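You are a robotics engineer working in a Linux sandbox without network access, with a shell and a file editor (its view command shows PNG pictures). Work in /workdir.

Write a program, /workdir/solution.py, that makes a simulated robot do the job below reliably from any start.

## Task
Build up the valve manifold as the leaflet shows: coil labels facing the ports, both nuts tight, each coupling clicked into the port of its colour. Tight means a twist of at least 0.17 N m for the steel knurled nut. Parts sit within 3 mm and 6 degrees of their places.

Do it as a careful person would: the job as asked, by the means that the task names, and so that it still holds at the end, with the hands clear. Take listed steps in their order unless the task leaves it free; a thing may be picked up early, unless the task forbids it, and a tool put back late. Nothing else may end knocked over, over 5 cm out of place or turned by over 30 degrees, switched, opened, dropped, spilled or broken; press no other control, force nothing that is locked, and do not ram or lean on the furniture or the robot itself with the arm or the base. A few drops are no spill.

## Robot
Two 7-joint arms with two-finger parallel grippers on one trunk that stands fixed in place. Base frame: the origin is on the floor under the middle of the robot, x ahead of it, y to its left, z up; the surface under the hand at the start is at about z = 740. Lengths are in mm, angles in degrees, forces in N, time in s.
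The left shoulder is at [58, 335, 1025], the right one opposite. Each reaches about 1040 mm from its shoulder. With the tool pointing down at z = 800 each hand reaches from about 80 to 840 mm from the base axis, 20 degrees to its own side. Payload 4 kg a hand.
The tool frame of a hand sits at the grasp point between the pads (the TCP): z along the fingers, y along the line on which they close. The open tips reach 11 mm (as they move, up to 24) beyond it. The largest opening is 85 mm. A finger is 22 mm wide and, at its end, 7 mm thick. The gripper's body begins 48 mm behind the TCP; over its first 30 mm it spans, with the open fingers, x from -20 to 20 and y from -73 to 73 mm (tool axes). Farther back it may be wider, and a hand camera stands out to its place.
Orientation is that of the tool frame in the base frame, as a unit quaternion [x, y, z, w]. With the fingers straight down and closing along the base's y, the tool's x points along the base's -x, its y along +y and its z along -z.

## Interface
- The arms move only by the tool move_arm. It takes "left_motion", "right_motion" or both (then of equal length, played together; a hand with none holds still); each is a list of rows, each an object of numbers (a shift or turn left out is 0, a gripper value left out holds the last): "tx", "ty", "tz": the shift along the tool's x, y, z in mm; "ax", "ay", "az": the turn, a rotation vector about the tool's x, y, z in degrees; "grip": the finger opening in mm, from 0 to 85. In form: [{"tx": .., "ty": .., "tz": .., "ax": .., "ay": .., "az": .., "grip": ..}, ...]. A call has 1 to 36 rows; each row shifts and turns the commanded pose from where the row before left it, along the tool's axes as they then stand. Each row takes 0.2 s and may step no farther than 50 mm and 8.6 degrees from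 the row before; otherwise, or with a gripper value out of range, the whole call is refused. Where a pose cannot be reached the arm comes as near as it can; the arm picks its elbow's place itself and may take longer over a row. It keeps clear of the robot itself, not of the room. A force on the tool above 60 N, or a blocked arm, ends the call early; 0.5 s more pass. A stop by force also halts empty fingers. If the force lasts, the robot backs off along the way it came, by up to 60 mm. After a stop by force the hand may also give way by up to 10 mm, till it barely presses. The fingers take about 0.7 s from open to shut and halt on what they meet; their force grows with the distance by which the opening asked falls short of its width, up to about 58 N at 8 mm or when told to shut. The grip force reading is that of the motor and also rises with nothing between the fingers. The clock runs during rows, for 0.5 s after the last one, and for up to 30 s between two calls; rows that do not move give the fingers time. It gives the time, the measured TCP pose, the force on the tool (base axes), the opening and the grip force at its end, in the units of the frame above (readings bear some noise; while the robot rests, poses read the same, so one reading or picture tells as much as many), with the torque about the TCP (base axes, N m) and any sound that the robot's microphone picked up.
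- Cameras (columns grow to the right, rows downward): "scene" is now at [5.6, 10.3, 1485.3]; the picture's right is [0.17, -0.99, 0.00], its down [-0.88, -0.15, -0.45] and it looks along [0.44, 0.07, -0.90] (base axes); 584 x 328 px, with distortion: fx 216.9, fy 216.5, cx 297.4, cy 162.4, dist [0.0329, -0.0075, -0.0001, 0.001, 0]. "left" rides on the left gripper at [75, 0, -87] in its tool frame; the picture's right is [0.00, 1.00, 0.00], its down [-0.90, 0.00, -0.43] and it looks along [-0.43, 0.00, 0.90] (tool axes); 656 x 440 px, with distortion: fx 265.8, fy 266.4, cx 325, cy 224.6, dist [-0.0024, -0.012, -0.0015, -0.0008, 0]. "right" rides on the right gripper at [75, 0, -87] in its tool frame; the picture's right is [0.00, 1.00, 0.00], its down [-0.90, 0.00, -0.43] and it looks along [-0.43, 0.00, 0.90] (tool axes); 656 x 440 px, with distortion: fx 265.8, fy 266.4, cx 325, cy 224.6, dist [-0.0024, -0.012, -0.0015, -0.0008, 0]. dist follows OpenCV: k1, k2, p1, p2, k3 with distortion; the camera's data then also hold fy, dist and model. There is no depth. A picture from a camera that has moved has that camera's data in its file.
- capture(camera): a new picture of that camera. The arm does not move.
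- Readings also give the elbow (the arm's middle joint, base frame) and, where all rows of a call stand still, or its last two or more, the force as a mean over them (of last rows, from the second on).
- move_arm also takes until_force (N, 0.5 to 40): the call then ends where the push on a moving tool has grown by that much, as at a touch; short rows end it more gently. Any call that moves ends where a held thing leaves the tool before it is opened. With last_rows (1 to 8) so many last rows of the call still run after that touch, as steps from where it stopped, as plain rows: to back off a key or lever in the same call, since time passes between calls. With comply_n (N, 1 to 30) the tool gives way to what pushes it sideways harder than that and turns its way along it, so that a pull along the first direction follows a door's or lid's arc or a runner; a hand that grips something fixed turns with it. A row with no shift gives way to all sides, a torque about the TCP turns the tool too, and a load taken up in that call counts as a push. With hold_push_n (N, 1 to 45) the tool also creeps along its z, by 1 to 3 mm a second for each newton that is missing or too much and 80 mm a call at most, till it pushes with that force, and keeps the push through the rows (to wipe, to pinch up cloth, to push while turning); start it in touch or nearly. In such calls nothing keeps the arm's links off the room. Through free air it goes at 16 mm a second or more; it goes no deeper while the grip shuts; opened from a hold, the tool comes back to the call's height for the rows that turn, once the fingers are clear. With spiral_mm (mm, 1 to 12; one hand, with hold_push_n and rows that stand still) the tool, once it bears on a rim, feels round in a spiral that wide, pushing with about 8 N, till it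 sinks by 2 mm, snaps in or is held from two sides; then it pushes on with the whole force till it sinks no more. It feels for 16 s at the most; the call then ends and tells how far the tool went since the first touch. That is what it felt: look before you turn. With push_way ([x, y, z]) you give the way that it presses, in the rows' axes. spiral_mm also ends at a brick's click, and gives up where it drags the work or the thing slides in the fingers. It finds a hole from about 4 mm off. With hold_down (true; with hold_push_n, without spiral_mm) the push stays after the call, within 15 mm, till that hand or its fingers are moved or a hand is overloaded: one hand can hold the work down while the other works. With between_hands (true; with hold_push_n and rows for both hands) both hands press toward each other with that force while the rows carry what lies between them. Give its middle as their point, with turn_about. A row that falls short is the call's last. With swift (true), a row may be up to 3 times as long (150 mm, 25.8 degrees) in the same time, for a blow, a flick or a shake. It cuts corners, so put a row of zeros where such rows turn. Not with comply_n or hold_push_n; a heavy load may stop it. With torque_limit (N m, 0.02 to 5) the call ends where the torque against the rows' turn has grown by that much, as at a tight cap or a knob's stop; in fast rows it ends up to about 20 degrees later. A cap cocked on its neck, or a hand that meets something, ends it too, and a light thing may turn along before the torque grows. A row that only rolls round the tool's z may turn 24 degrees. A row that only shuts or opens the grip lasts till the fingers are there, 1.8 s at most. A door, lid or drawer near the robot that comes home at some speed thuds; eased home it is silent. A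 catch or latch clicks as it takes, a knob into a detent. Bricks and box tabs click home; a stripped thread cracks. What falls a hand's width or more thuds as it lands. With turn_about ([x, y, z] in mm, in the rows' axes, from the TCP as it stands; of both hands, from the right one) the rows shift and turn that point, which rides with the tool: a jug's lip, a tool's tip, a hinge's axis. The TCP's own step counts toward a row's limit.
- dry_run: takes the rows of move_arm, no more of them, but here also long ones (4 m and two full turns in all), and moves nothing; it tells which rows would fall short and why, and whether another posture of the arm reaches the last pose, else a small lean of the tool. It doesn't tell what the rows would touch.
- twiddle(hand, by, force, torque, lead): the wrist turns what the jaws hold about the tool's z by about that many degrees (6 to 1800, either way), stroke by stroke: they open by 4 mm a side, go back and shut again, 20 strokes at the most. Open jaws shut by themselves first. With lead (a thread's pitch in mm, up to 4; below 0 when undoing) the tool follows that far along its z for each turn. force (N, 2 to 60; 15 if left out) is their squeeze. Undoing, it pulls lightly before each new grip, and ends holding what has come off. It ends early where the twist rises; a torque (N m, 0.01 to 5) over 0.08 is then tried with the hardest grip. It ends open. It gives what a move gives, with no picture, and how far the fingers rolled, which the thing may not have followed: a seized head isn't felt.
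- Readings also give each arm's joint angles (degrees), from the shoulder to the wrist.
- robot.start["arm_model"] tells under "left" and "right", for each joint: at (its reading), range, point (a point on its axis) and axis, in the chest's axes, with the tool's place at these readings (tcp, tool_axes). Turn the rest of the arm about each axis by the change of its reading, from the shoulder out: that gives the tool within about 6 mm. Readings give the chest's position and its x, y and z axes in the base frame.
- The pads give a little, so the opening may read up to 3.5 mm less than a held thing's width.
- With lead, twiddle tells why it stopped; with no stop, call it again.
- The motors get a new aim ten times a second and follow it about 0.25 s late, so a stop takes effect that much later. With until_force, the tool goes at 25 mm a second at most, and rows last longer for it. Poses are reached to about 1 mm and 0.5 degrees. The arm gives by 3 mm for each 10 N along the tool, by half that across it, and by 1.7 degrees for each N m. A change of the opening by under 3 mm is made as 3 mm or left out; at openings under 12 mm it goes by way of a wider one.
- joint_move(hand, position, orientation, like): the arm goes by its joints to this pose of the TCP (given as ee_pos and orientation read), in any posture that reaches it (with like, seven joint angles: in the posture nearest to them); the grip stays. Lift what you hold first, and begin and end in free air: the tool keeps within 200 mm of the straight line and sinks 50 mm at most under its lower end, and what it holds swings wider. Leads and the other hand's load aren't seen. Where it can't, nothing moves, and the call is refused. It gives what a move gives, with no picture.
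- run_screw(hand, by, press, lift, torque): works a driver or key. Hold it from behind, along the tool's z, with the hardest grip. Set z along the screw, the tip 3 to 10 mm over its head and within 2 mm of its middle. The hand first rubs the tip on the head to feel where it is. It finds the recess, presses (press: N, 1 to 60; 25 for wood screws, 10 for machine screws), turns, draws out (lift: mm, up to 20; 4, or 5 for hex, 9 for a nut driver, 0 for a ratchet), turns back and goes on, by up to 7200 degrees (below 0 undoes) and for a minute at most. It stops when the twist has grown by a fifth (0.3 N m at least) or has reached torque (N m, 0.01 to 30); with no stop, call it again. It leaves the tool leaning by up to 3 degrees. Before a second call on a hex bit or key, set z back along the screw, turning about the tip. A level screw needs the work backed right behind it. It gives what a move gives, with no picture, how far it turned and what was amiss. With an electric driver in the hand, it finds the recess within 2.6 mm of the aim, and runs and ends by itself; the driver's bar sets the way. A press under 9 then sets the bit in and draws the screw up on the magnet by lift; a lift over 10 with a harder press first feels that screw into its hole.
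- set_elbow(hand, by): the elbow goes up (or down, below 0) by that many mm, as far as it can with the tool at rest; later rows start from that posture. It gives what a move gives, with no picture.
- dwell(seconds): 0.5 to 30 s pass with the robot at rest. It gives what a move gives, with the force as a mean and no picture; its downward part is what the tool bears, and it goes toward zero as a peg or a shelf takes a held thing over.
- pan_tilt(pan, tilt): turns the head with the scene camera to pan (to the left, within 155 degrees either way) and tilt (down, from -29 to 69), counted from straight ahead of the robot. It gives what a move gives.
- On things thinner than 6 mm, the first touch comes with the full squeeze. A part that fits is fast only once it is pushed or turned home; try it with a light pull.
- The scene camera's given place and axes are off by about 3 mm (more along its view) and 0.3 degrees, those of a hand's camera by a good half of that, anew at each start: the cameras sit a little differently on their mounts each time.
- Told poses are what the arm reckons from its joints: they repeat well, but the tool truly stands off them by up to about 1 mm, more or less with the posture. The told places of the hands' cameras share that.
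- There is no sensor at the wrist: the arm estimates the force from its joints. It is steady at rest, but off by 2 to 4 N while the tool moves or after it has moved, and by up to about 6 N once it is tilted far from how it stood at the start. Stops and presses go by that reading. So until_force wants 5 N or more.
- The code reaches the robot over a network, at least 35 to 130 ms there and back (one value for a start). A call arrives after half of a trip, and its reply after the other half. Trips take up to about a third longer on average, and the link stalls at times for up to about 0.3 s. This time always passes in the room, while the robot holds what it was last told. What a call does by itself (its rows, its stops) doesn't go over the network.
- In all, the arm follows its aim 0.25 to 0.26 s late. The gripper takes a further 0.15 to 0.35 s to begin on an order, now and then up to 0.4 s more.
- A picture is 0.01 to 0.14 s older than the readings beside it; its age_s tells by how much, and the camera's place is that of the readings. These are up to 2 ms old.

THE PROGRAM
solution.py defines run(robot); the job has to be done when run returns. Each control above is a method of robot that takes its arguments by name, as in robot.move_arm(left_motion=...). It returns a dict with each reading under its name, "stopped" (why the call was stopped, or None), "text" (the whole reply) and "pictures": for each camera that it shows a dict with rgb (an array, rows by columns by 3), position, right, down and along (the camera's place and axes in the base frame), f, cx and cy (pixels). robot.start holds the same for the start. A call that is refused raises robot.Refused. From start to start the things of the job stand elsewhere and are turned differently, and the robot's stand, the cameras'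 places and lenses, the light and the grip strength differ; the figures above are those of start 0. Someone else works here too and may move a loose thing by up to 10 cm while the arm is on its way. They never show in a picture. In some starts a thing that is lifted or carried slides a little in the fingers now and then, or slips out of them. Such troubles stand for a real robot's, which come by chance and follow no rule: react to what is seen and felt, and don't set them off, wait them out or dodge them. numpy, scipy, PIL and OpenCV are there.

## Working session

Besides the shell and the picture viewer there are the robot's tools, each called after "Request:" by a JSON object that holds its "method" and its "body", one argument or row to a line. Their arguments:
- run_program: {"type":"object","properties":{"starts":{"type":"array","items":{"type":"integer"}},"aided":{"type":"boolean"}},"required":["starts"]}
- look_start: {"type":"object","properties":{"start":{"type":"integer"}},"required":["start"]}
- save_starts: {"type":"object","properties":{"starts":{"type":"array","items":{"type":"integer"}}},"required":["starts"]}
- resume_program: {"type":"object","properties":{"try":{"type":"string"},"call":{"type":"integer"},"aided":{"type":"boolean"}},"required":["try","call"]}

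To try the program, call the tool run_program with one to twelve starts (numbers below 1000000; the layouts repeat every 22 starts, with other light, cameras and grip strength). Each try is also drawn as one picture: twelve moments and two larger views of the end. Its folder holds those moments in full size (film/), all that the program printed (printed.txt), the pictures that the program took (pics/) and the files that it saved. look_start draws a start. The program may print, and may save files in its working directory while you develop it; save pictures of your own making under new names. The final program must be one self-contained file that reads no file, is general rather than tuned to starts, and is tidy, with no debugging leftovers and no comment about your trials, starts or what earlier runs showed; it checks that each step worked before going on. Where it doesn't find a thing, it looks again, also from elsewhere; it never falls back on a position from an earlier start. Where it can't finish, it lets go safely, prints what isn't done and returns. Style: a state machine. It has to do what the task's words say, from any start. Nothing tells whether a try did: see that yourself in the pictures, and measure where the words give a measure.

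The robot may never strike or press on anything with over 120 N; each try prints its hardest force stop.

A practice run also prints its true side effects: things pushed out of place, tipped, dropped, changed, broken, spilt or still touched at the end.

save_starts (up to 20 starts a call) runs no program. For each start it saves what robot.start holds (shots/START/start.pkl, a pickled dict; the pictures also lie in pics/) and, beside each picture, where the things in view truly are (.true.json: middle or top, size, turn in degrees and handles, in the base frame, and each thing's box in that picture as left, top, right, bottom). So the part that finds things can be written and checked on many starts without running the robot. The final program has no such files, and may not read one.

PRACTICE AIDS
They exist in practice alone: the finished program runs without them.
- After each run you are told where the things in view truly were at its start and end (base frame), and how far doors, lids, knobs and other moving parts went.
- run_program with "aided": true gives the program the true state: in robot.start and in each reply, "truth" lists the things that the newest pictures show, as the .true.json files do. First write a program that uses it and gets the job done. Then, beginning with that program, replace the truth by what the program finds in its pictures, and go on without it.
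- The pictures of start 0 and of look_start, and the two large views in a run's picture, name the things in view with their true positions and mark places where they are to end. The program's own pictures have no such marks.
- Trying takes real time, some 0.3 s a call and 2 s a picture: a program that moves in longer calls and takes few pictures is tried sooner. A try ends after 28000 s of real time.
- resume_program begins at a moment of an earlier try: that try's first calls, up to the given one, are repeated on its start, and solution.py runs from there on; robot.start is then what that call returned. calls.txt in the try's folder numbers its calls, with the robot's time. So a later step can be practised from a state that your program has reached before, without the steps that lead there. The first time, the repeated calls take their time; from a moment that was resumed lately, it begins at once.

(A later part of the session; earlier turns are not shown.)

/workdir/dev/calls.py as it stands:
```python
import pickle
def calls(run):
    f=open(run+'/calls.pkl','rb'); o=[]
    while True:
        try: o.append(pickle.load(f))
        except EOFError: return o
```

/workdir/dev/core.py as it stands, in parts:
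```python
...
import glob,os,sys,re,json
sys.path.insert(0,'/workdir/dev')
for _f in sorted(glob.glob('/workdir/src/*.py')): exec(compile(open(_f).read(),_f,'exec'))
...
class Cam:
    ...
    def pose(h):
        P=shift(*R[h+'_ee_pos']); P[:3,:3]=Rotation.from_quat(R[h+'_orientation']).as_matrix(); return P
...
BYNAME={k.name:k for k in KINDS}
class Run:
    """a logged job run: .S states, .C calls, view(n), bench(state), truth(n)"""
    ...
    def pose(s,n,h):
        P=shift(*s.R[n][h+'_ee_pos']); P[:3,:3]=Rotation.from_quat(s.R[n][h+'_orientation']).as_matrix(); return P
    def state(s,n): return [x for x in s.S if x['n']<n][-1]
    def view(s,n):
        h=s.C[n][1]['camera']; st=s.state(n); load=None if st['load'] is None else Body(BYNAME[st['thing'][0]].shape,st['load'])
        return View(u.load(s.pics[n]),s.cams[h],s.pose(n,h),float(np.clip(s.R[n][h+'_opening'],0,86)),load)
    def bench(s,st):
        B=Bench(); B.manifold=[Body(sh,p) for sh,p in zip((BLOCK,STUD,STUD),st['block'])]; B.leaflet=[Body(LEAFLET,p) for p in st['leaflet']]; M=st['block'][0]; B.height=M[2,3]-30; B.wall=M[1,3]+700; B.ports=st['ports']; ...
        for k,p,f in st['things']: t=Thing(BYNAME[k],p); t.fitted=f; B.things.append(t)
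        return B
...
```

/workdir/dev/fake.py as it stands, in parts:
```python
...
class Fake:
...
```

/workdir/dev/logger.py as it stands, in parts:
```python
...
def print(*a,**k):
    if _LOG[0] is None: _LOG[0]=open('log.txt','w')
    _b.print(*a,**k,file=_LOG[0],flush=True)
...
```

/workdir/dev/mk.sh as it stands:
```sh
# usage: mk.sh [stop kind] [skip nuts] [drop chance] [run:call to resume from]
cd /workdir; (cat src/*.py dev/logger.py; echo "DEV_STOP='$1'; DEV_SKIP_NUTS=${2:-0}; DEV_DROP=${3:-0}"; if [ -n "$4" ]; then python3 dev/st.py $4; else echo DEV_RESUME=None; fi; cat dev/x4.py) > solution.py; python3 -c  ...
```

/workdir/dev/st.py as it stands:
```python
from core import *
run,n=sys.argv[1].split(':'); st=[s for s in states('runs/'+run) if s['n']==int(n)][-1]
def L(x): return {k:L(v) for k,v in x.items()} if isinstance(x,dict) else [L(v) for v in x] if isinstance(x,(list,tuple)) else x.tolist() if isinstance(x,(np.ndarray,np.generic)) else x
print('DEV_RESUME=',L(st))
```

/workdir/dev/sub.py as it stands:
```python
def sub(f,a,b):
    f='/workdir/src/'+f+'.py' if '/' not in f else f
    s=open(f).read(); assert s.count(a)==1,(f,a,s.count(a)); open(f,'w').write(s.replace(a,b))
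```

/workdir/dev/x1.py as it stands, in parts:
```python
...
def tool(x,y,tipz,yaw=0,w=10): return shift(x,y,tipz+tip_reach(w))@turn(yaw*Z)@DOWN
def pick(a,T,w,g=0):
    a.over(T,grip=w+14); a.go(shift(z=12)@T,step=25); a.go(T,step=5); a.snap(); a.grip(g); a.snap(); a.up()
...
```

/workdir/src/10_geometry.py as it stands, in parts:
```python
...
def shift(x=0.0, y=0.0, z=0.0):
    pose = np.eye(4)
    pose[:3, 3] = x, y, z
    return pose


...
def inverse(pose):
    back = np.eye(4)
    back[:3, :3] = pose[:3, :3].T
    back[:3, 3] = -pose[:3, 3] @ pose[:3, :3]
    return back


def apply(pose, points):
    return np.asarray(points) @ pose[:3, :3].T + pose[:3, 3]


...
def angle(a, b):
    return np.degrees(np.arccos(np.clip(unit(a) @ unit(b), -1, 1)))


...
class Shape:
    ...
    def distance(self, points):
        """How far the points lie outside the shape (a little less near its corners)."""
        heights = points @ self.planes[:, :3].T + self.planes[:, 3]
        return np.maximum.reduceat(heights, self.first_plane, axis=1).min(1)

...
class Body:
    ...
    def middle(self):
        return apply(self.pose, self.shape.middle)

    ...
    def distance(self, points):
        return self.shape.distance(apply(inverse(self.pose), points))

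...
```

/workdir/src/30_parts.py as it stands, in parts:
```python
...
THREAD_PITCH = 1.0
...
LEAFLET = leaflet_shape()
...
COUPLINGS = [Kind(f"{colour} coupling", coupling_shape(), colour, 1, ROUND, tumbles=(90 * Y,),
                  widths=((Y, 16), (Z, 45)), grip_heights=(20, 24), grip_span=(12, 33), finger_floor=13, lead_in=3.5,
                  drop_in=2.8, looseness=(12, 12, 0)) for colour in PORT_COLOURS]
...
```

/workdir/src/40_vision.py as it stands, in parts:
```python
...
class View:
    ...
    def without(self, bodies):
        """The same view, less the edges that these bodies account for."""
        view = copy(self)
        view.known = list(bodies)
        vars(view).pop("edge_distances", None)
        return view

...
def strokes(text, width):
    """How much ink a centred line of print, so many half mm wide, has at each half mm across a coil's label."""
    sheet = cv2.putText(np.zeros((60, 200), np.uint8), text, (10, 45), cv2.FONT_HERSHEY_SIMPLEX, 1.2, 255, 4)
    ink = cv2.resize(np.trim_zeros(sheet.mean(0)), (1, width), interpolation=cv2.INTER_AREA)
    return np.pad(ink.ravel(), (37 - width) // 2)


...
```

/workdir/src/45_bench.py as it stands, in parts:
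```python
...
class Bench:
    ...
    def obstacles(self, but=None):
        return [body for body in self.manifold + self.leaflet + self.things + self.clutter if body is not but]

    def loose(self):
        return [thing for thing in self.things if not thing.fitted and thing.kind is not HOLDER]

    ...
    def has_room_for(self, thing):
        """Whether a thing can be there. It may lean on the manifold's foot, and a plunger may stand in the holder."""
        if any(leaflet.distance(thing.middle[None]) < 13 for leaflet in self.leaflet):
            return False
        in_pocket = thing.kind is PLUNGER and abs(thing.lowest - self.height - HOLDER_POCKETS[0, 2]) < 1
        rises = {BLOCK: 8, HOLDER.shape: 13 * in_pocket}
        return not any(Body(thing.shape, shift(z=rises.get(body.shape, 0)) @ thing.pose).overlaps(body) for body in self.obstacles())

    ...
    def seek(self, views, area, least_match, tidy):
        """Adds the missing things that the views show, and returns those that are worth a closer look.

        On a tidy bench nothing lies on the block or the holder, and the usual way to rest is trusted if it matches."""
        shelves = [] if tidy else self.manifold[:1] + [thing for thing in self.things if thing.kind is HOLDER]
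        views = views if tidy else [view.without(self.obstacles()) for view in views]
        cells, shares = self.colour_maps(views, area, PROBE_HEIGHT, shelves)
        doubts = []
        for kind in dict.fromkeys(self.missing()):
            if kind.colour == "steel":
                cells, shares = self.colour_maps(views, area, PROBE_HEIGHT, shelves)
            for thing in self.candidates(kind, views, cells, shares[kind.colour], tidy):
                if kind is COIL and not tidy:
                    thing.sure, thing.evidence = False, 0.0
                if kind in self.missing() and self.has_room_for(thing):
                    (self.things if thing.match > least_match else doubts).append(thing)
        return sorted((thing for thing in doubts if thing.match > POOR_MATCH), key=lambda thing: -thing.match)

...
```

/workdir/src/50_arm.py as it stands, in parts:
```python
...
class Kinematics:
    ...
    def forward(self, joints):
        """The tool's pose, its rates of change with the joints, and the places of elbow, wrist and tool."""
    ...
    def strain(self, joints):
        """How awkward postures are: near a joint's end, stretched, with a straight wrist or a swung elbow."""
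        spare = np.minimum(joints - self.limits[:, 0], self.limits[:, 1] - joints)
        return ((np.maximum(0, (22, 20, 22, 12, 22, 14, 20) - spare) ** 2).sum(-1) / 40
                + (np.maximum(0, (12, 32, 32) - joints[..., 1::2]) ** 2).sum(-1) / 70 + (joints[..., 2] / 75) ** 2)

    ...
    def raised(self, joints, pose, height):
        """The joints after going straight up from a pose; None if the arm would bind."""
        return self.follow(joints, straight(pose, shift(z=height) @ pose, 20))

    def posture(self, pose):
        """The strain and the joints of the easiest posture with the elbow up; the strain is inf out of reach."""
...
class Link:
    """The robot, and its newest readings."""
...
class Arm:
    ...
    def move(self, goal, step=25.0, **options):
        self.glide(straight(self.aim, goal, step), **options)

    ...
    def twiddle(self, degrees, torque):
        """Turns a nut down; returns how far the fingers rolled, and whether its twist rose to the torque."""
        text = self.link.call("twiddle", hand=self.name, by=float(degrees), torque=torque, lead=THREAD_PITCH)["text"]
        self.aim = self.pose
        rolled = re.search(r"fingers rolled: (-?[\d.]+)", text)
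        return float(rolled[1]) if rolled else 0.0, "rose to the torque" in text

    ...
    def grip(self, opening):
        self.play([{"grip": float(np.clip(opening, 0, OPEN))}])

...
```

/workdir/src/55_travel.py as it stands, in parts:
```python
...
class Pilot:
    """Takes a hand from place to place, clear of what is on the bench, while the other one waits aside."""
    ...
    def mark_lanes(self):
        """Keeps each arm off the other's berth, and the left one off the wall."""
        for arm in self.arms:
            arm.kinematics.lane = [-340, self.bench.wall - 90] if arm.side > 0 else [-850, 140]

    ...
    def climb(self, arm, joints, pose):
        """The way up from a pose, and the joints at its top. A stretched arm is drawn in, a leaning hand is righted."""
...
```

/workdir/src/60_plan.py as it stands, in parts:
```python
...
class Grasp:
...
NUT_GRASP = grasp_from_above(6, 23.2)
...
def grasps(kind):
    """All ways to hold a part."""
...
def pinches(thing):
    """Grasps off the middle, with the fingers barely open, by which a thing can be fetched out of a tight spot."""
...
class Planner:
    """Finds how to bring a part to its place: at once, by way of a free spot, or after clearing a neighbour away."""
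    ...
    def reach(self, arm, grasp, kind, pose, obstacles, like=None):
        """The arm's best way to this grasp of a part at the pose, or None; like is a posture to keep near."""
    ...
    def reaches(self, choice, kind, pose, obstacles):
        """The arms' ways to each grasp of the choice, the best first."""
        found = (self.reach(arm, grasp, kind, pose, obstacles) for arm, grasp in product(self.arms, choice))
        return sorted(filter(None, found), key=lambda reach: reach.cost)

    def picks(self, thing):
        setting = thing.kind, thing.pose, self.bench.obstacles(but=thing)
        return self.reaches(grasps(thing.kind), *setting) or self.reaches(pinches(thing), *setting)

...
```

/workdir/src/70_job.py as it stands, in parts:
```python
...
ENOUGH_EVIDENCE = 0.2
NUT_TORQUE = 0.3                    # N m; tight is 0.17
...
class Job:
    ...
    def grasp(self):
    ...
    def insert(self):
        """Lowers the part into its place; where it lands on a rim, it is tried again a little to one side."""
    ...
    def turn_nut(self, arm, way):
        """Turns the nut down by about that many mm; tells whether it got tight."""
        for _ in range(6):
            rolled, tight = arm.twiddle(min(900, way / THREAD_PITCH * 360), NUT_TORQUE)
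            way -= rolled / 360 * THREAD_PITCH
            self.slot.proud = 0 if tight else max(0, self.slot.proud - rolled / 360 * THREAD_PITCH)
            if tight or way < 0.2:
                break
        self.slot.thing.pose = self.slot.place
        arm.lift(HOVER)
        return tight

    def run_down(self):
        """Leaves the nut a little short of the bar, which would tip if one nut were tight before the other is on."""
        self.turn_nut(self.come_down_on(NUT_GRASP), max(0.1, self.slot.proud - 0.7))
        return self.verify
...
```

```bash
cd /workdir && cat > /tmp/e6.py <<'E'
import sys,re; sys.path.insert(0,'/workdir/dev')
from sub import sub
sub('70_job','''        """Turns the nut down by about that many mm; tells whether it got tight."""
        for _ in range(6):
            rolled, tight = arm.twiddle(min(900, way / THREAD_PITCH * 360), NUT_TORQUE)
            way -= rolled / 360 * THREAD_PITCH
            self.slot.proud = 0 if tight else max(0, self.slot.proud - rolled / 360 * THREAD_PITCH)
            if tight or way < 0.2:
                break
        self.slot.thing.pose = self.slot.place
''','''        """Turns the nut down by about that many mm; tells whether it got tight.

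        The hand creeps with each new grip, so it is set back on the nut after every few strokes."""
        slot, lowest = self.slot, self.reach.tool[:3, 3] - self.slot.proud * Z
        for _ in range(9):
            rolled, tight = arm.twiddle(min(600, way / THREAD_PITCH * 360), NUT_TORQUE)
            way -= rolled / 360 * THREAD_PITCH
            slot.proud = 0 if tight else max(0, slot.proud - rolled / 360 * THREAD_PITCH)
            if tight or way < 0.2:
                break
            arm.grip(NUT_GRASP.width + 12)
            arm.move(shift(*lowest + slot.proud * Z - arm.aim[:3, 3]) @ arm.aim, step=3)
        slot.thing.pose = slot.place
''')
sub('45_bench','''        views = views if tidy else [view.without(self.obstacles()) for view in views]
''','')
sub('45_bench','''            if kind.colour == "steel":
                cells''','''            if kind.colour == "steel":          # it shows by its edges alone
                views = [view.without(self.obstacles()) for view in views]
                cells''')
sub('45_bench','''        if any(leaflet.distance(thing.middle[None]) < 13 for leaflet in self.leaflet):
''','''        if any(body.distance(thing.middle[None]) < (13 if body.shape is LEAFLET else 2) for body in self.manifold + self.leaflet):
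''')
E
python3 /tmp/e6.py; L=runs/021_start200/log.txt; grep -E "^ (plan|orient|SITS).*blue|^Hitch.*blue" $L | cut -c1-150; grep -B2 "goes in too far" $L | cut -c1-150;  grep -E "^ seek|^Hitch|^ plan .*(None|green)|review gone: [a-z]" runs/021_start204/log.txt | sed -E 's/\| (last|ok).*//' | cut -c1-170 | head -20
```

```text
 plan 2s blue coupling[604.3,-32.5,747.3]/90:0.46 home=False  right w16 lean 0/0 cost 4.2,0.1 to [437.6,15.0,764.6]
 orient 4 blue coupling[603.6,-32.3,746.5]/90:0.30 ev 0.03 
 orient 4 blue coupling[603.6,-33.0,746.3]/90:0.37 ev 0.04 
 orient 4 blue coupling[602.5,-34.0,747.8]/90:0.51 ev 0.26 FLIP
 plan 8s blue coupling[602.3,-33.8,747.8]/90:0.36 home=False  left w44 lean 0/0 cost 9.1,2.8 to [359.8,-69.0,764.9]
 plan 2s blue coupling[360.1,-60.2,747.3]/90:0.49 home=True  left w16 lean 45/45 cost 3.1,3.5 to [552.6,-155.8,804.2]
Hitch: the blue coupling goes in too far, as if it were upside down
 plan 2s blue coupling[360.4,-60.9,747.3]/90:0.59 home=True  left w16 lean 45/45 cost 2.9,3.6 to [552.9,-155.8,803.9]
 orient 4 blue coupling[359.8,-60.5,748.1]/90:0.68 ev 0.71 FLIP
 plan 2s blue coupling[359.8,-60.5,748.1]/90:0.68 home=True  left w16 lean 30/60 cost 1.6,5.7 to [551.1,-155.8,801.4]
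 SITS True 1 blue coupling 0.71 [-0.5,0.1,-1.5] [-0.1,0.4,-0.0]
 SITS True 1 blue coupling 0.55 [-0.0,0.1,-0.6] [-0.3,-0.3,0.0]
 SITS True 4 blue coupling 0.64 [0.3,-0.5,1.0] [-1.3,0.5,-0.0]
   #770 t=1774.7  l {10,until_force: 12.0} p=[555.1,-156.0,796.7] yaw=-0.0 tilt=45.0 F=[-0.2,-1.7,0.7] T=[0.26,0.09,0.07] o=15.5 g=56.6 j=[60,57,0,82,
 lower short 0.3 lat [0.4,0.2]
Hitch: the blue coupling goes in too far, as if it were upside down
 seek 24 13s missing [] doubts 
 review gone: red coupling[434.3,107.8,748.1]/90:0.08 
 seek 5 1s missing ['red coupling'] doubts red coupling[434.9,115.4,748.1]/90:0.62 
 seek 4 0s missing [] doubts 
 plan 8s None
Hitch: no green coupling is found within reach
 seek 5 0s missing ['green coupling'] doubts 
 seek 35 2s missing ['green coupling'] doubts 
 plan 0s None
Hitch: no green coupling is found within reach
 seek 35 3s missing ['green coupling'] doubts green coupling[663.0,-44.5,748.1]/90:0.52 
 seek 4 0s missing [] doubts 
 plan 9s green coupling[663.0,-44.6,748.1]/90:0.48 home=False  left w16 lean 45/45 cost 17.0,3.1 to [378.4,-49.4,766.1]
 plan 9s green coupling[663.2,-44.8,748.2]/90:0.52 home=False  left w16 lean 45/45 cost 15.7,3.0 to [377.2,-200.0,766.1]
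 plan 2s green coupling[361.9,-213.6,748.1]/90:0.33 home=True  left w16 lean 45/45 cost 2.9,3.5 to [555.1,-164.0,804.9]
```

```bash
cd /workdir && cat > /tmp/e7.py <<'E'
import sys,re; sys.path.insert(0,'/workdir/dev')
from sub import sub
sub('70_job','''        thing.sure = thing.evidence > ENOUGH_EVIDENCE
''','''        thing.sure = thing.evidence > 2 * ENOUGH_EVIDENCE
''')
sub('60_plan','''                if then > max(now + 1.5, self.DETOUR):''','''                if then > np.clip(now + 1.5, self.DETOUR, 3 * self.DETOUR):''')
E
python3 /tmp/e7.py; cat dev/fake.py | cut -c1-200; cat > dev/t_pick.py <<'E'
from core import *
exec(open('dev/fake.py').read())
R=Run(sys.argv[1]); kind=BYNAME[sys.argv[2]]
for nf in (0,6,12):
    st=[s for s in R.S if s['state']=='choose' and sum(t[2] for t in s['things'])==nf][0]; B=R.bench(st)
    L=Link(Fake(int(sys.argv[1].split('start')[1])%22)); arms=[Arm(L,'left'),Arm(L,'right')]; Pilot(arms,B).mark_lanes(); P=Planner(arms,B)
    t=[t for t in B.loose() if t.kind is kind][0]; O=B.obstacles(but=t)
    f=lambda r:f'{r.arm.name[0]} w{r.grasp.width:.0f} l{angle(r.tool[:3,2],-Z):.0f} c{r.cost:.1f}'
    print(nf,apply(inverse(B.manifold[0].pose),t.middle).round(1),t.pose[:3,2].round(2),'reg',[f(r) for r in P.reaches(grasps(kind),kind,t.pose,O)[:2]],'pinch',[f(r) for r in P.reaches(list(pinches(t)),kind,t.pose,O)[:3]])
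E
python3 dev/t_pick.py 021_start204 "green coupling"; grep -h "^ plan" runs/021*/log.txt | awk '{for(i=1;i<=NF;i++) if($i=="cost"){split($(i+1),a,","); if(a[1]>8) print}}' | cut -c1-130
```

```text
# kinematic stand-in for the robot, to try motion logic offline
import pickle
class Fake:
    class Refused(Exception): pass
    def __init__(s,n):
        s.start=pickle.load(open(f'/workdir/shots/{n}/start.pkl','rb')); s.r={k:v for k,v in s.start.items() if k!='pictures'}; L=Link(s); s.a={h:Arm(L,h) for h in ('left','right')}; s.T={h:a.pose for
    def out(s,h):
        s.calls+=1; s.r.update({h+'_ee_pos':s.T[h][:3,3].round(1).tolist(),h+'_orientation':Rotation.from_matrix(s.T[h][:3,:3]).as_quat().tolist(),h+'_joint angles':s.q[h].round(1).tolist(),'stopped':
    def move_arm(s,**k):
        h='left' if 'left_motion' in k else 'right'
        for r in k[h+'_motion']:
            v=np.array([r.get(x,0) for x in ROW_KEYS],float); assert norm(v[:3])<=50 and norm(v[3:])<=8.6,v
            s.T[h]=s.T[h]@twist(v); q=s.a[h].kinematics.follow(s.q[h],[s.T[h]]); s.rows+=1
            if q is None: print('BIND',h,s.q[h].round(),s.T[h][:3,3]); q=s.a[h].kinematics.posture(s.T[h])[1]
            s.q[h]=q
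            if 'grip' in r: s.r[h+'_opening']=r['grip']
        return s.out(h)
    def joint_move(s,hand,position,orientation,like):
        T=shift(*position); T[:3,:3]=Rotation.from_quat(orientation).as_matrix(); s.T[hand]=T; s.q[hand]=np.array(like); s.swings+=1; return s.out(hand)
    def capture(s,camera): return dict(pictures={camera:s.start['pictures'][camera]},text='')
0 [ 46.1  65.9 -22.3] [-0.31 -0.95  0.  ] reg [] pinch ['l w44 l15 c8.2', 'r w44 l15 c8.2', 'r w44 l0 c8.3']
6 [ 46.2  65.2 -22.3] [-0.3  -0.95  0.  ] reg [] pinch ['r w44 l0 c5.1', 'r w44 l0 c5.5', 'r w45 l0 c5.5']
12 [ 45.6  65.  -22.3] [-0.31 -0.95  0.  ] reg [] pinch []
 plan 8s blue coupling[602.3,-33.8,747.8]/90:0.36 home=False  left w44 lean 0/0 cost 9.1,2.8 to [359.8,-69.0,764.9]
 plan 3s plunger[543.9,-37.6,758.3]/0:0.43 home=True  left w10 lean 45/45 cost 11.0,10.2 to [597.0,-158.6,797.1]
 plan 9s green coupling[663.0,-44.6,748.1]/90:0.48 home=False  left w16 lean 45/45 cost 17.0,3.1 to [378.4,-49.4,766.1]
 plan 9s green coupling[663.2,-44.8,748.2]/90:0.52 home=False  left w16 lean 45/45 cost 15.7,3.0 to [377.2,-200.0,766.1]
```

```bash
cd /workdir && cat > /tmp/e8.py <<'E'
import sys,re; sys.path.insert(0,'/workdir/dev')
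from sub import sub
sub('60_plan','''                now, then = (min((reach.cost for reach in self.reaches(grasps(thing.kind), thing.kind, thing.pose, bodies)),
                                 default=np.inf) for bodies in (fixed, fixed + [part]))
                if then > np.clip(now + 1.5, self.DETOUR, 3 * self.DETOUR):''','''                now, then = (min((pick.cost for pick in self.picks(thing, bodies)), default=np.inf)
                             for bodies in (fixed, fixed + [part]))
                if then > max(now + 1.5, self.DETOUR):''')
sub('60_plan','''    def picks(self, thing):
        setting = thing.kind, thing.pose, self.bench.obstacles(but=thing)''','''    def picks(self, thing, obstacles=None):
        setting = thing.kind, thing.pose, obstacles or self.bench.obstacles(but=thing)''')
sub('60_plan','''grasp.cost + 4 * side ** 2 + rise / 8, play=4)''','''grasp.cost + 4 + 4 * side ** 2 + rise / 8, play=4)''')
E
python3 /tmp/e8.py; grep -h -B3 -A4 "joint_move was refused" runs/021_start{211,202,208}/log.txt | sed -E 's/ F=.* j=/ j=/' | cut -c1-150 | grep -v pinpoint | head -40; sed -n '1,/def look_over/p' src/55_travel.py
```

```text
== carry fit blue coupling
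   #479 t=1163.0  r {10} p=[469.5,-159.2,986.4] yaw=-81.0 tilt=45.0 j=[-47,54,-78,98,10,57,76] rt=2.0
   #480 t=1168.0 joint_move r {position: [440.0,-220.0,1010.06],like: [16.47,14.71,0.0,96.17,-0.0,69.1,3.5],orientation: [0.98,0.17,-0.0,0.0]} p=[440.
Hitch: joint_move was refused: it found no way there; nothing moved
== recover fit blue coupling
== carry fit blue coupling
   #481 t=1173.0  r {21} p=[367.7,1.1,825.7] yaw=-59.9 tilt=45.0 j=[-8,54,-42,107,-20,36,115] rt=3.5
   #482 capture right pic150
--
== carry fit blue coupling
   #498 t=1196.7  r {10} p=[362.5,-1.6,986.7] yaw=-56.3 tilt=44.7 j=[-11,37,-47,98,-22,60,105] rt=1.9
   #499 t=1202.8 joint_move r {position: [440.0,-220.0,1010.06],like: [16.47,14.71,0.0,96.17,-0.0,69.1,3.5],orientation: [0.98,0.17,-0.0,0.0]} p=[440.
Hitch: joint_move was refused: it found no way there; nothing moved
== recover fit blue coupling
== carry fit blue coupling
   #500 t=1207.9  r {21} p=[368.6,3.3,826.9] yaw=-60.4 tilt=45.3 j=[-8,54,-43,107,-20,36,115] rt=3.6
   #501 capture right pic155
--
== carry fit red coupling
   #395 t=1035.3  r {10} p=[515.4,-148.9,987.5] yaw=67.9 tilt=30.1 j=[26,19,28,105,-46,55,-86] rt=2.4
   #396 t=1040.7 joint_move r {position: [440.0,-220.0,1010.1],like: [16.63,14.61,0.0,96.35,-0.0,69.05,3.36],orientation: [0.98,0.17,-0.0,0.0]} p=[439
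Hitch: joint_move was refused: it found no way there; nothing moved
== recover fit red coupling
== carry fit red coupling
   #397 t=1044.8  r {17} p=[365.9,2.9,826.1] yaw=-239.7 tilt=29.7 j=[26,38,-1,108,-44,44,-52] rt=3.2
   #398 capture right pic123
--
== carry fit blue coupling
   #502 t=1225.7  r {10} p=[722.1,-65.7,985.7] yaw=-84.1 tilt=45.1 j=[-5,66,-43,30,-6,84,83] rt=1.8
   #503 t=1231.3 joint_move r {position: [440.0,-220.0,1009.62],like: [16.61,14.66,0.0,96.38,0.01,68.96,3.38],orientation: [0.98,0.17,-0.0,0.0]} p=[43
Hitch: joint_move was refused: it found no way there; nothing moved
== recover fit blue coupling
== carry fit blue coupling
   #504 t=1237.0  r {25} p=[373.6,82.1,825.7] yaw=-30.0 tilt=45.0 j=[11,65,-43,74,-3,68,113] rt=4.0
   #505 capture right pic156
# ---------------------------------------------------------------- getting about

class Pilot:
    """Takes a hand from place to place, clear of what is on the bench, while the other one waits aside."""

    HEADROOM = 20.0

    def __init__(self, arms, bench):
        self.arms, self.bench = arms, bench
        self.mark_lanes()

    def mark_lanes(self):
        """Keeps each arm off the other's berth, and the left one off the wall."""
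        for arm in self.arms:
            arm.kinematics.lane = [-340, self.bench.wall - 90] if arm.side > 0 else [-850, 140]

    def berth(self, arm):
        """Where the hand waits."""
        place = (420, 350) if arm.side > 0 else (380, -590)
        return tool_pose((*place, self.bench.height + 270), 0 * Z, 150 * arm.side)

    def park(self, arm):
        if gap(arm.pose, self.berth(arm))[0] > 20:
            self.cross(arm, self.berth(arm))

    def travel(self, arm, pose, height=0.0, load=None, grip=None):
        """Brings the tool to that height over the pose, in a posture in which it can go on down.

        load is what it holds, as a body in the tool's frame."""
        for other in self.arms:
            if other is not arm:
                self.park(other)
        self.cross(arm, pose, height, load, grip)
        goal = shift(z=height) @ pose
        if max(gap(arm.pose, goal)) > 2.5:
            arm.move(goal)
        if max(gap(arm.pose, goal)) > 4:
            raise Hitch(f"the {arm.name} hand falls short of its goal")

    def is_clear(self, arm, poses, load=None, margin=HEADROOM):
        carried = [Body(gripper_shape(OPEN if arm.opening > 55 else 55), np.eye(4)), Body(gripper_shape(10), np.eye(4))]
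        obstacles = self.bench.obstacles()
        for pose, body in product(poses, carried + [load] * bool(load)):
            moved = Body(body.shape, pose @ body.pose)
            if moved.lowest < self.bench.height + margin or moved.clearance(obstacles, margin) < margin:
                return False
        return True

    def cross(self, arm, pose, height=0.0, load=None, grip=None):
        kinematics, goal = arm.kinematics, shift(z=height) @ pose
        strain, posture = kinematics.posture(pose)
        posture = kinematics.raised(posture, pose, height) if strain < 2 * MOST_STRAIN else None
        if posture is None:
            raise Hitch(f"the {arm.name} hand can't reach its goal")
        for route in self.routes(arm, goal, load):
            joints = kinematics.follow(arm.joints, route + straight(goal, pose, 20))
            if joints is not None and kinematics.strain(joints) < strain + 1:
                return arm.glide(route, grip=grip)
        return self.change_posture(arm, goal, posture, load, grip)

    def routes(self, arm, goal, load):
        """Ways to the goal that rise no higher than need be: the hand spinning the short way, then the long way."""
        (lean, spin), (end_lean, end_spin) = lean_and_spin(arm.aim), lean_and_spin(goal)
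        start, across = arm.aim[:3, 3], goal[:3, 3] - arm.aim[:3, 3]
        short = wrap(end_spin - spin)
        for swing in (short, short - 360 * np.sign(short)):
            count = int(max(norm(across) / (35 if load else 42), (abs(swing) + norm(end_lean - lean)) / ROW_TURN)) + 2
            line = [tool_pose(start + k * across, lean + k * (end_lean - lean), spin + k * swing)
                    for k in np.linspace(0, 1, count)]
            needs = [next((rise for rise in range(0, 300, 20) if self.is_clear(arm, [shift(z=rise) @ pose], load)), 300)
                     for pose in line[1:-1]]
            apart = np.abs(np.subtract.outer(range(count), range(count)))
            rises = ([0, *needs, 0] - 20 * np.maximum(0, apart - 1)).max(1)
            way = [arm.aim] + [shift(z=rise) @ pose for rise, pose in zip(rises, line)] + [goal]
            yield [pose for here, there in zip(way, way[1:]) for pose in straight(here, there, 48)]

    def climb(self, arm, joints, pose):
        """The way up from a pose, and the joints at its top. A stretched arm is drawn in, a leaning hand is righted."""
        kinematics, way = arm.kinematics, [pose]
        while way[-1][2, 3] < self.bench.height + 230:
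            pose = shift(z=20) @ way[-1]
            lean, spin = lean_and_spin(pose)
            steps = (pose, shift(*-12 * unit(kinematics.wrist(pose) * (1, 1, 0))) @ pose,
                     tool_pose(pose[:3, 3], unit(lean) * max(0, norm(lean) - 6), spin))
            options = [(kinematics.strain(after) + 0.2 * (step is not pose), after, step)
                       for step in steps for after in [kinematics.follow(joints, [step])] if after is not None]
            if not options:
                break
            _, joints, pose = min(options, key=lambda option: option[0])
            way.append(pose)
        return way, joints

    def change_posture(self, arm, goal, posture, load, grip):
        """Goes up, swings by the joints (past a pose near the shoulder if need be) and comes down."""
        up, first = self.climb(arm, arm.joints, arm.aim)
        down, last = self.climb(arm, posture, goal)
        near = tool_pose((440, 220 * arm.side, self.bench.height + 270), 0 * Z, 160 * arm.side)
        arm.glide(up, grip=grip)
        sweep, _, places = map(np.array, zip(*map(arm.kinematics.forward, np.linspace(first, last, 25))))
        sag, stray = sweep[[0, -1], 2, 3].min() - sweep[:, 2, 3].min(), arm.kinematics.stray(places).max(1)
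        if sag < 40 and stray.max() <= max(0, stray[0] + 3) and self.is_clear(arm, sweep, load):
            with suppress(Refusal):
                arm.swing(down[-1], last)
        if max(gap(arm.pose, down[-1])) > 10:
            arm.swing(near, arm.kinematics.posture(near)[1])
            arm.swing(down[-1], last)
        arm.glide(down[::-1])

    def vantage(self, arm, point, distance, spin=None):
        """The nearest and least leaning pose from which the arm's camera sees the point past its fingers, or None."""
        bearing = heading(point - arm.kinematics.shoulder)
        spin = bearing + 30 * arm.side if spin is None else spin
        for farther, lean in product((0, 30, 60), (0, 15, 30, 45)):
            facing = tool_pose(point, apply(turn(bearing * Z), -lean * Y), spin)
            pose = facing @ shift(*-MOUNT[:3, 3] - (distance + farther) * unit(Z - 0.27 * X))
            if arm.kinematics.posture(pose)[0] < 1.5 and self.is_clear(arm, [pose]):
                return pose
        return None

    def tour(self, arm, poses):
        """Pictures from the poses, the nearest one next."""
        poses, views = [pose for pose in poses if pose is not None], []
        while poses:
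            self.travel(arm, poses.pop(np.argmin([gap(arm.aim, pose)[0] for pose in poses])), grip=OPEN)
            views.append(arm.look())
        return views

    def look_over(self, points, distance=255.0):
```

```bash
cd /workdir && grep -h "plan.*blue.*home=True" runs/021_start211/log.txt | cut -c1-150; cat > /tmp/t.py <<'E'
import sys; sys.path.insert(0,'dev')
from core import *
exec(open('dev/fake.py').read())
R=Run('021_start211'); st=R.state(480); B=R.bench(st)
L=Link(Fake(13)); arms=[Arm(L,'left'),Arm(L,'right')]; Pi=Pilot(arms,B); P=Planner(arms,B); arm=arms[1]; K=arm.kinematics
g=Grasp(inverse(st['load']),16.)
r=P.reach(arm,g,COUPLINGS[2],st['slot'],B.obstacles(),np.array(R.R[478]['right_joint angles']))
post=K.raised(K.posture(r.tool)[1],r.tool,60); down,last=Pi.climb(arm,post,shift(z=60)@r.tool); print(last.round(),down[-1][:3,3].round(),K.strain(last))
first=np.array(R.R[480]['right_joint angles'])
for q in np.linspace(first,last,6): T,_,pl=K.forward(q); print(q.round(),T[:3,3].round(),np.round(pl).tolist())
E
python3 /tmp/t.py | cut -c1-260; sed -n '1,/^class Link/p' src/50_arm.py
```

```text
 plan 2s blue coupling[467.6,-143.3,747.8]/90:0.62 home=True  right w16 lean 45/45 cost 3.2,3.8 to [554.8,-157.3,804.6]
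 plan 2s blue coupling[467.3,-143.3,748.1]/90:0.67 home=True  right w16 lean 45/45 cost 3.2,3.8 to [554.8,-157.3,804.6]
 plan 2s blue coupling[355.4,13.0,747.8]/90:0.33 home=True  right w16 lean 45/45 cost 2.9,3.8 to [555.1,-157.3,804.3]
 plan 2s blue coupling[358.9,15.8,747.8]/90:0.55 home=True  left w16 lean 30/60 cost 1.4,5.7 to [553.3,-157.3,801.9]
[ 52.  11.  23. 134. 103.  17.  52.] [ 504. -190.  965.] 3.7768179032471236
[15. 14. -1. 97.  0. 69.  4.] [ 440. -219. 1011.] [[160.0, -308.0, 1433.0], [440.0, -220.0, 1320.0], [440.0, -219.0, 1011.0]]
[ 23.  14.   4. 104.  21.  58.  13.] [ 473. -288.  995.] [[153.0, -297.0, 1434.0], [415.0, -204.0, 1287.0], [473.0, -288.0, 995.0]]
[ 30.  13.   9. 112.  41.  48.  23.] [ 513. -316. 1003.] [[145.0, -287.0, 1435.0], [387.0, -192.0, 1257.0], [513.0, -316.0, 1003.0]]
[ 37.  12.  14. 119.  62.  38.  32.] [ 542. -299. 1011.] [[136.0, -279.0, 1436.0], [355.0, -186.0, 1229.0], [542.0, -299.0, 1011.0]]
[ 45.  12.  19. 126.  83.  28.  42.] [ 544. -248. 1000.] [[127.0, -272.0, 1436.0], [321.0, -185.0, 1205.0], [544.0, -248.0, 1000.0]]
[ 52.  11.  23. 134. 103.  17.  52.] [ 504. -190.  965.] [[117.0, -267.0, 1437.0], [285.0, -189.0, 1183.0], [504.0, -190.0, 965.0]]
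# ---------------------------------------------------------------- the arms

ROW_KEYS = ("tx", "ty", "tz", "ax", "ay", "az")
ROW_TURN = 8.2
MOST_ROWS = 36
MOST_STRAIN = 4.5
TOUCH = 12.0                        # N


class Hitch(Exception):
    """A step did not go as planned."""


class Refusal(Hitch):
    """The robot would not take a call."""


def lean_and_spin(pose):
    """A tool's orientation as a spin about the vertical followed by a lean (a level rotation vector)."""
    lean = unit(np.cross(-Z, pose[:3, 2])) * angle(-Z, pose[:3, 2])
    return lean, heading((turn(-lean) @ pose @ DOWN)[:3, 0])


def tool_pose(position, lean, spin):
    return shift(*position) @ turn(lean) @ turn(spin * Z) @ DOWN


def straight(start, goal, step):
    """Poses along the straight way from start to goal, each at most one row from the last."""
    move, rotation = goal[:3, 3] - start[:3, 3], rotvec(inverse(start) @ goal)
    count = int(max(1, np.ceil(norm(move) / step), np.ceil(norm(rotation) / ROW_TURN)))
    return [shift(*move * k / count) @ start @ turn(rotation * k / count) for k in range(1, count + 1)]


class Kinematics:
    """Foresees an arm's postures. With all joints at zero it stands straight up; they twist and bend by turns."""

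    SWIVELS = np.radians([0, -12, 12, -25, 25, -40, 40])[:, None]

    def __init__(self, model, chest):
        self.chest = chest
        self.at, self.limits, self.points, self.axes = (np.array(model[key], float)
                                                        for key in ("at", "range", "point", "axis"))
        self.limits[[3, 5], 0] = 8            # elbow and wrist stay bent
        self.tool = shift(*model["tcp"])
        self.tool[:3, :3] = Rotation.from_matrix(np.transpose(model["tool_axes"])).as_matrix()
        self.shoulder = apply(chest, self.points[1])
        self.upper, self.fore, self.hand = norm(np.diff([*self.points[[1, 3, 5]], model["tcp"]], axis=0), axis=1)
        self.upright, rates, _ = self.forward(np.zeros(7))
        self.signs = np.sign(rates[3:].sum(0))
        self.lane = [-np.inf, np.inf]         # the range of y that elbow, wrist and tool keep to

    def forward(self, joints):
        """The tool's pose, its rates of change with the joints, and the places of elbow, wrist and tool."""
        frame, points, axes = self.chest, [], []
        for point, axis, change in zip(self.points, self.axes, joints - self.at):
            points.append(apply(frame, point))
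            axes.append(frame[:3, :3] @ axis)
            link = turn(axis * change)
            link[:3, 3] = point - link[:3, :3] @ point
            frame = frame @ link
        tool = frame @ self.tool
        rates = np.vstack([np.radians(np.cross(axes, tool[:3, 3] - points)).T, np.transpose(axes)])
        return tool, rates, np.array([points[3], points[5], tool[:3, 3]])

    def stray(self, places):
        """How far elbow, wrist and tool lie outside the arm's lane. The elbow, which is hard to foresee,
        keeps further in, and off the neck."""
        stray = np.maximum(self.lane[0] - places[..., 1], places[..., 1] - self.lane[1])
        stray[..., 0] = np.maximum(stray[..., 0] + 30, 200 - norm(places[..., 0, :2], axis=-1))
        return stray

    def follow(self, joints, poses):
        """The joints after these poses, each reached with the least joint motion; None if the arm would bind."""
        tool, rates, places = self.forward(joints)
        leeway = np.maximum(0, self.stray(places) + 3)
        low, high = np.minimum(self.limits[:, 0] + 4, joints - 1), np.maximum(self.limits[:, 1] - 4, joints + 1)
        for pose in poses:
            before = joints
            for _ in range(3):
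                error = np.r_[pose[:3, 3] - tool[:3, 3], rotvec(pose @ inverse(tool))]
                if norm(error) < 0.5:
                    break
                joints = joints + rates.T @ np.linalg.solve(rates @ rates.T + 1e-4 * np.eye(6), error)
                tool, rates, places = self.forward(joints)
            if (joints < low).any() or (joints > high).any() or np.abs(joints - before).max() > 14:
                return None
            if places[0, 2] < self.shoulder[2] or (self.stray(places) > leeway).any():
                return None
        return joints

    def strain(self, joints):
        """How awkward postures are: near a joint's end, stretched, with a straight wrist or a swung elbow."""
        spare = np.minimum(joints - self.limits[:, 0], self.limits[:, 1] - joints)
        return ((np.maximum(0, (22, 20, 22, 12, 22, 14, 20) - spare) ** 2).sum(-1) / 40
                + (np.maximum(0, (12, 32, 32) - joints[..., 1::2]) ** 2).sum(-1) / 70 + (joints[..., 2] / 75) ** 2)

    def wrist(self, pose):
        """Where the wrist is, from the shoulder."""
        return pose[:3, 3] - self.hand * pose[:3, 2] - self.shoulder

    def raised(self, joints, pose, height):
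        """The joints after going straight up from a pose; None if the arm would bind."""
        return self.follow(joints, straight(pose, shift(z=height) @ pose, 20))

    def posture(self, pose):
        """The strain and the joints of the easiest posture with the elbow up; the strain is inf out of reach."""
        wrist = self.wrist(pose)
        span, out = norm(wrist), unit(wrist)
        if not 260 < span < self.upper + self.fore - 5:
            return np.inf, None
        along = (self.upper ** 2 + span ** 2 - self.fore ** 2) / (2 * span)
        up = unit(Z - out * out[2])
        bulge = up * np.cos(self.SWIVELS) + np.cross(out, up) * np.sin(self.SWIVELS)
        elbow = along * out + np.sqrt(self.upper ** 2 - along ** 2) * bulge
        hinge = np.cross(bulge, out)
        upper, fore = (np.stack([np.cross(hinge, z), hinge, z], -1) for z in (unit(elbow), unit(wrist - elbow)))
        hand = fore.transpose(0, 2, 1) @ pose[:3, :3] @ self.upright[:3, :3].T
        joints = np.c_[twist_bend_twist(upper), [angle(elbow[0], wrist - elbow[0])] * len(elbow), twist_bend_twist(hand)]
        joints = wrap(joints * self.signs)
        stray = self.stray(np.stack(np.broadcast_arrays(self.shoulder + elbow, self.shoulder + wrist, pose[:3, 3]), 1))
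        strain = self.strain(joints) + (np.maximum(0, stray + 28) ** 2).sum(1) / 60
        return strain.min(), joints[strain.argmin()]


def twist_bend_twist(frames):
    return np.degrees([np.arctan2(frames[:, 1, 2], frames[:, 0, 2]), np.arccos(np.clip(frames[:, 2, 2], -1, 1)),
                       np.arctan2(frames[:, 2, 1], -frames[:, 2, 0])]).T


class Link:
```

```bash
cd /workdir; python3 dev/t_plan.py "[2,11]" | cut -c1-700; bash dev/mk.sh none 0
```

```text
{'parts holder': 0, 'clamp bar': 65, 'coil': 108, 'core tube': 33, 'green coupling': 27, 'red coupling': 27, 'blue coupling': 27, 'nut': 31, 'plunger': 21}
2 54 plu:r(0.2,5.4) plu:l15/15(0.4,5.9) plu:r15/15(1.4,5.8) cor:r15/15(0.6,2.0) cor:r15/15(0.5,2.0) red>:r15/15(1.8,0.4) cor:l30/30(1.4,3.3) coi:r15/15(0.6,2.2) coi:r(0.3,2.4) coi:r15/15(0.5,4.5) cla:r(0.4,5.2) nut:r(0.8,1.0) nut:r15/15(0.6,1.3) gre>:r(0.6,0.4) gre:l45/45(2.9,4.5) red:l30/60(1.7,6.6) blu>:r30/30(10.1,7.5) blu:l45/45(3.0,4.5)
11 28 plu:r(0.2,5.4) plu:r15/15(0.6,5.6) plu:l45/45(5.7,10.8) cor:r15/15(0.6,1.9) cor:l15/15(0.4,1.9) cla>:r(2.0,0.1) cor:l15/15(0.5,2.6) coi:r15/15(0.5,2.4) coi:r(0.2,2.6) coi:r15/15(0.7,4.5) cla:r(0.3,5.1) nut:r(0.2,0.8) nut:r15/15(0.6,1.3) gre:l30/60(1.6,6.6) red:l30/60(1.7,6.6) blu:l30/60(4.5,6.6)
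```

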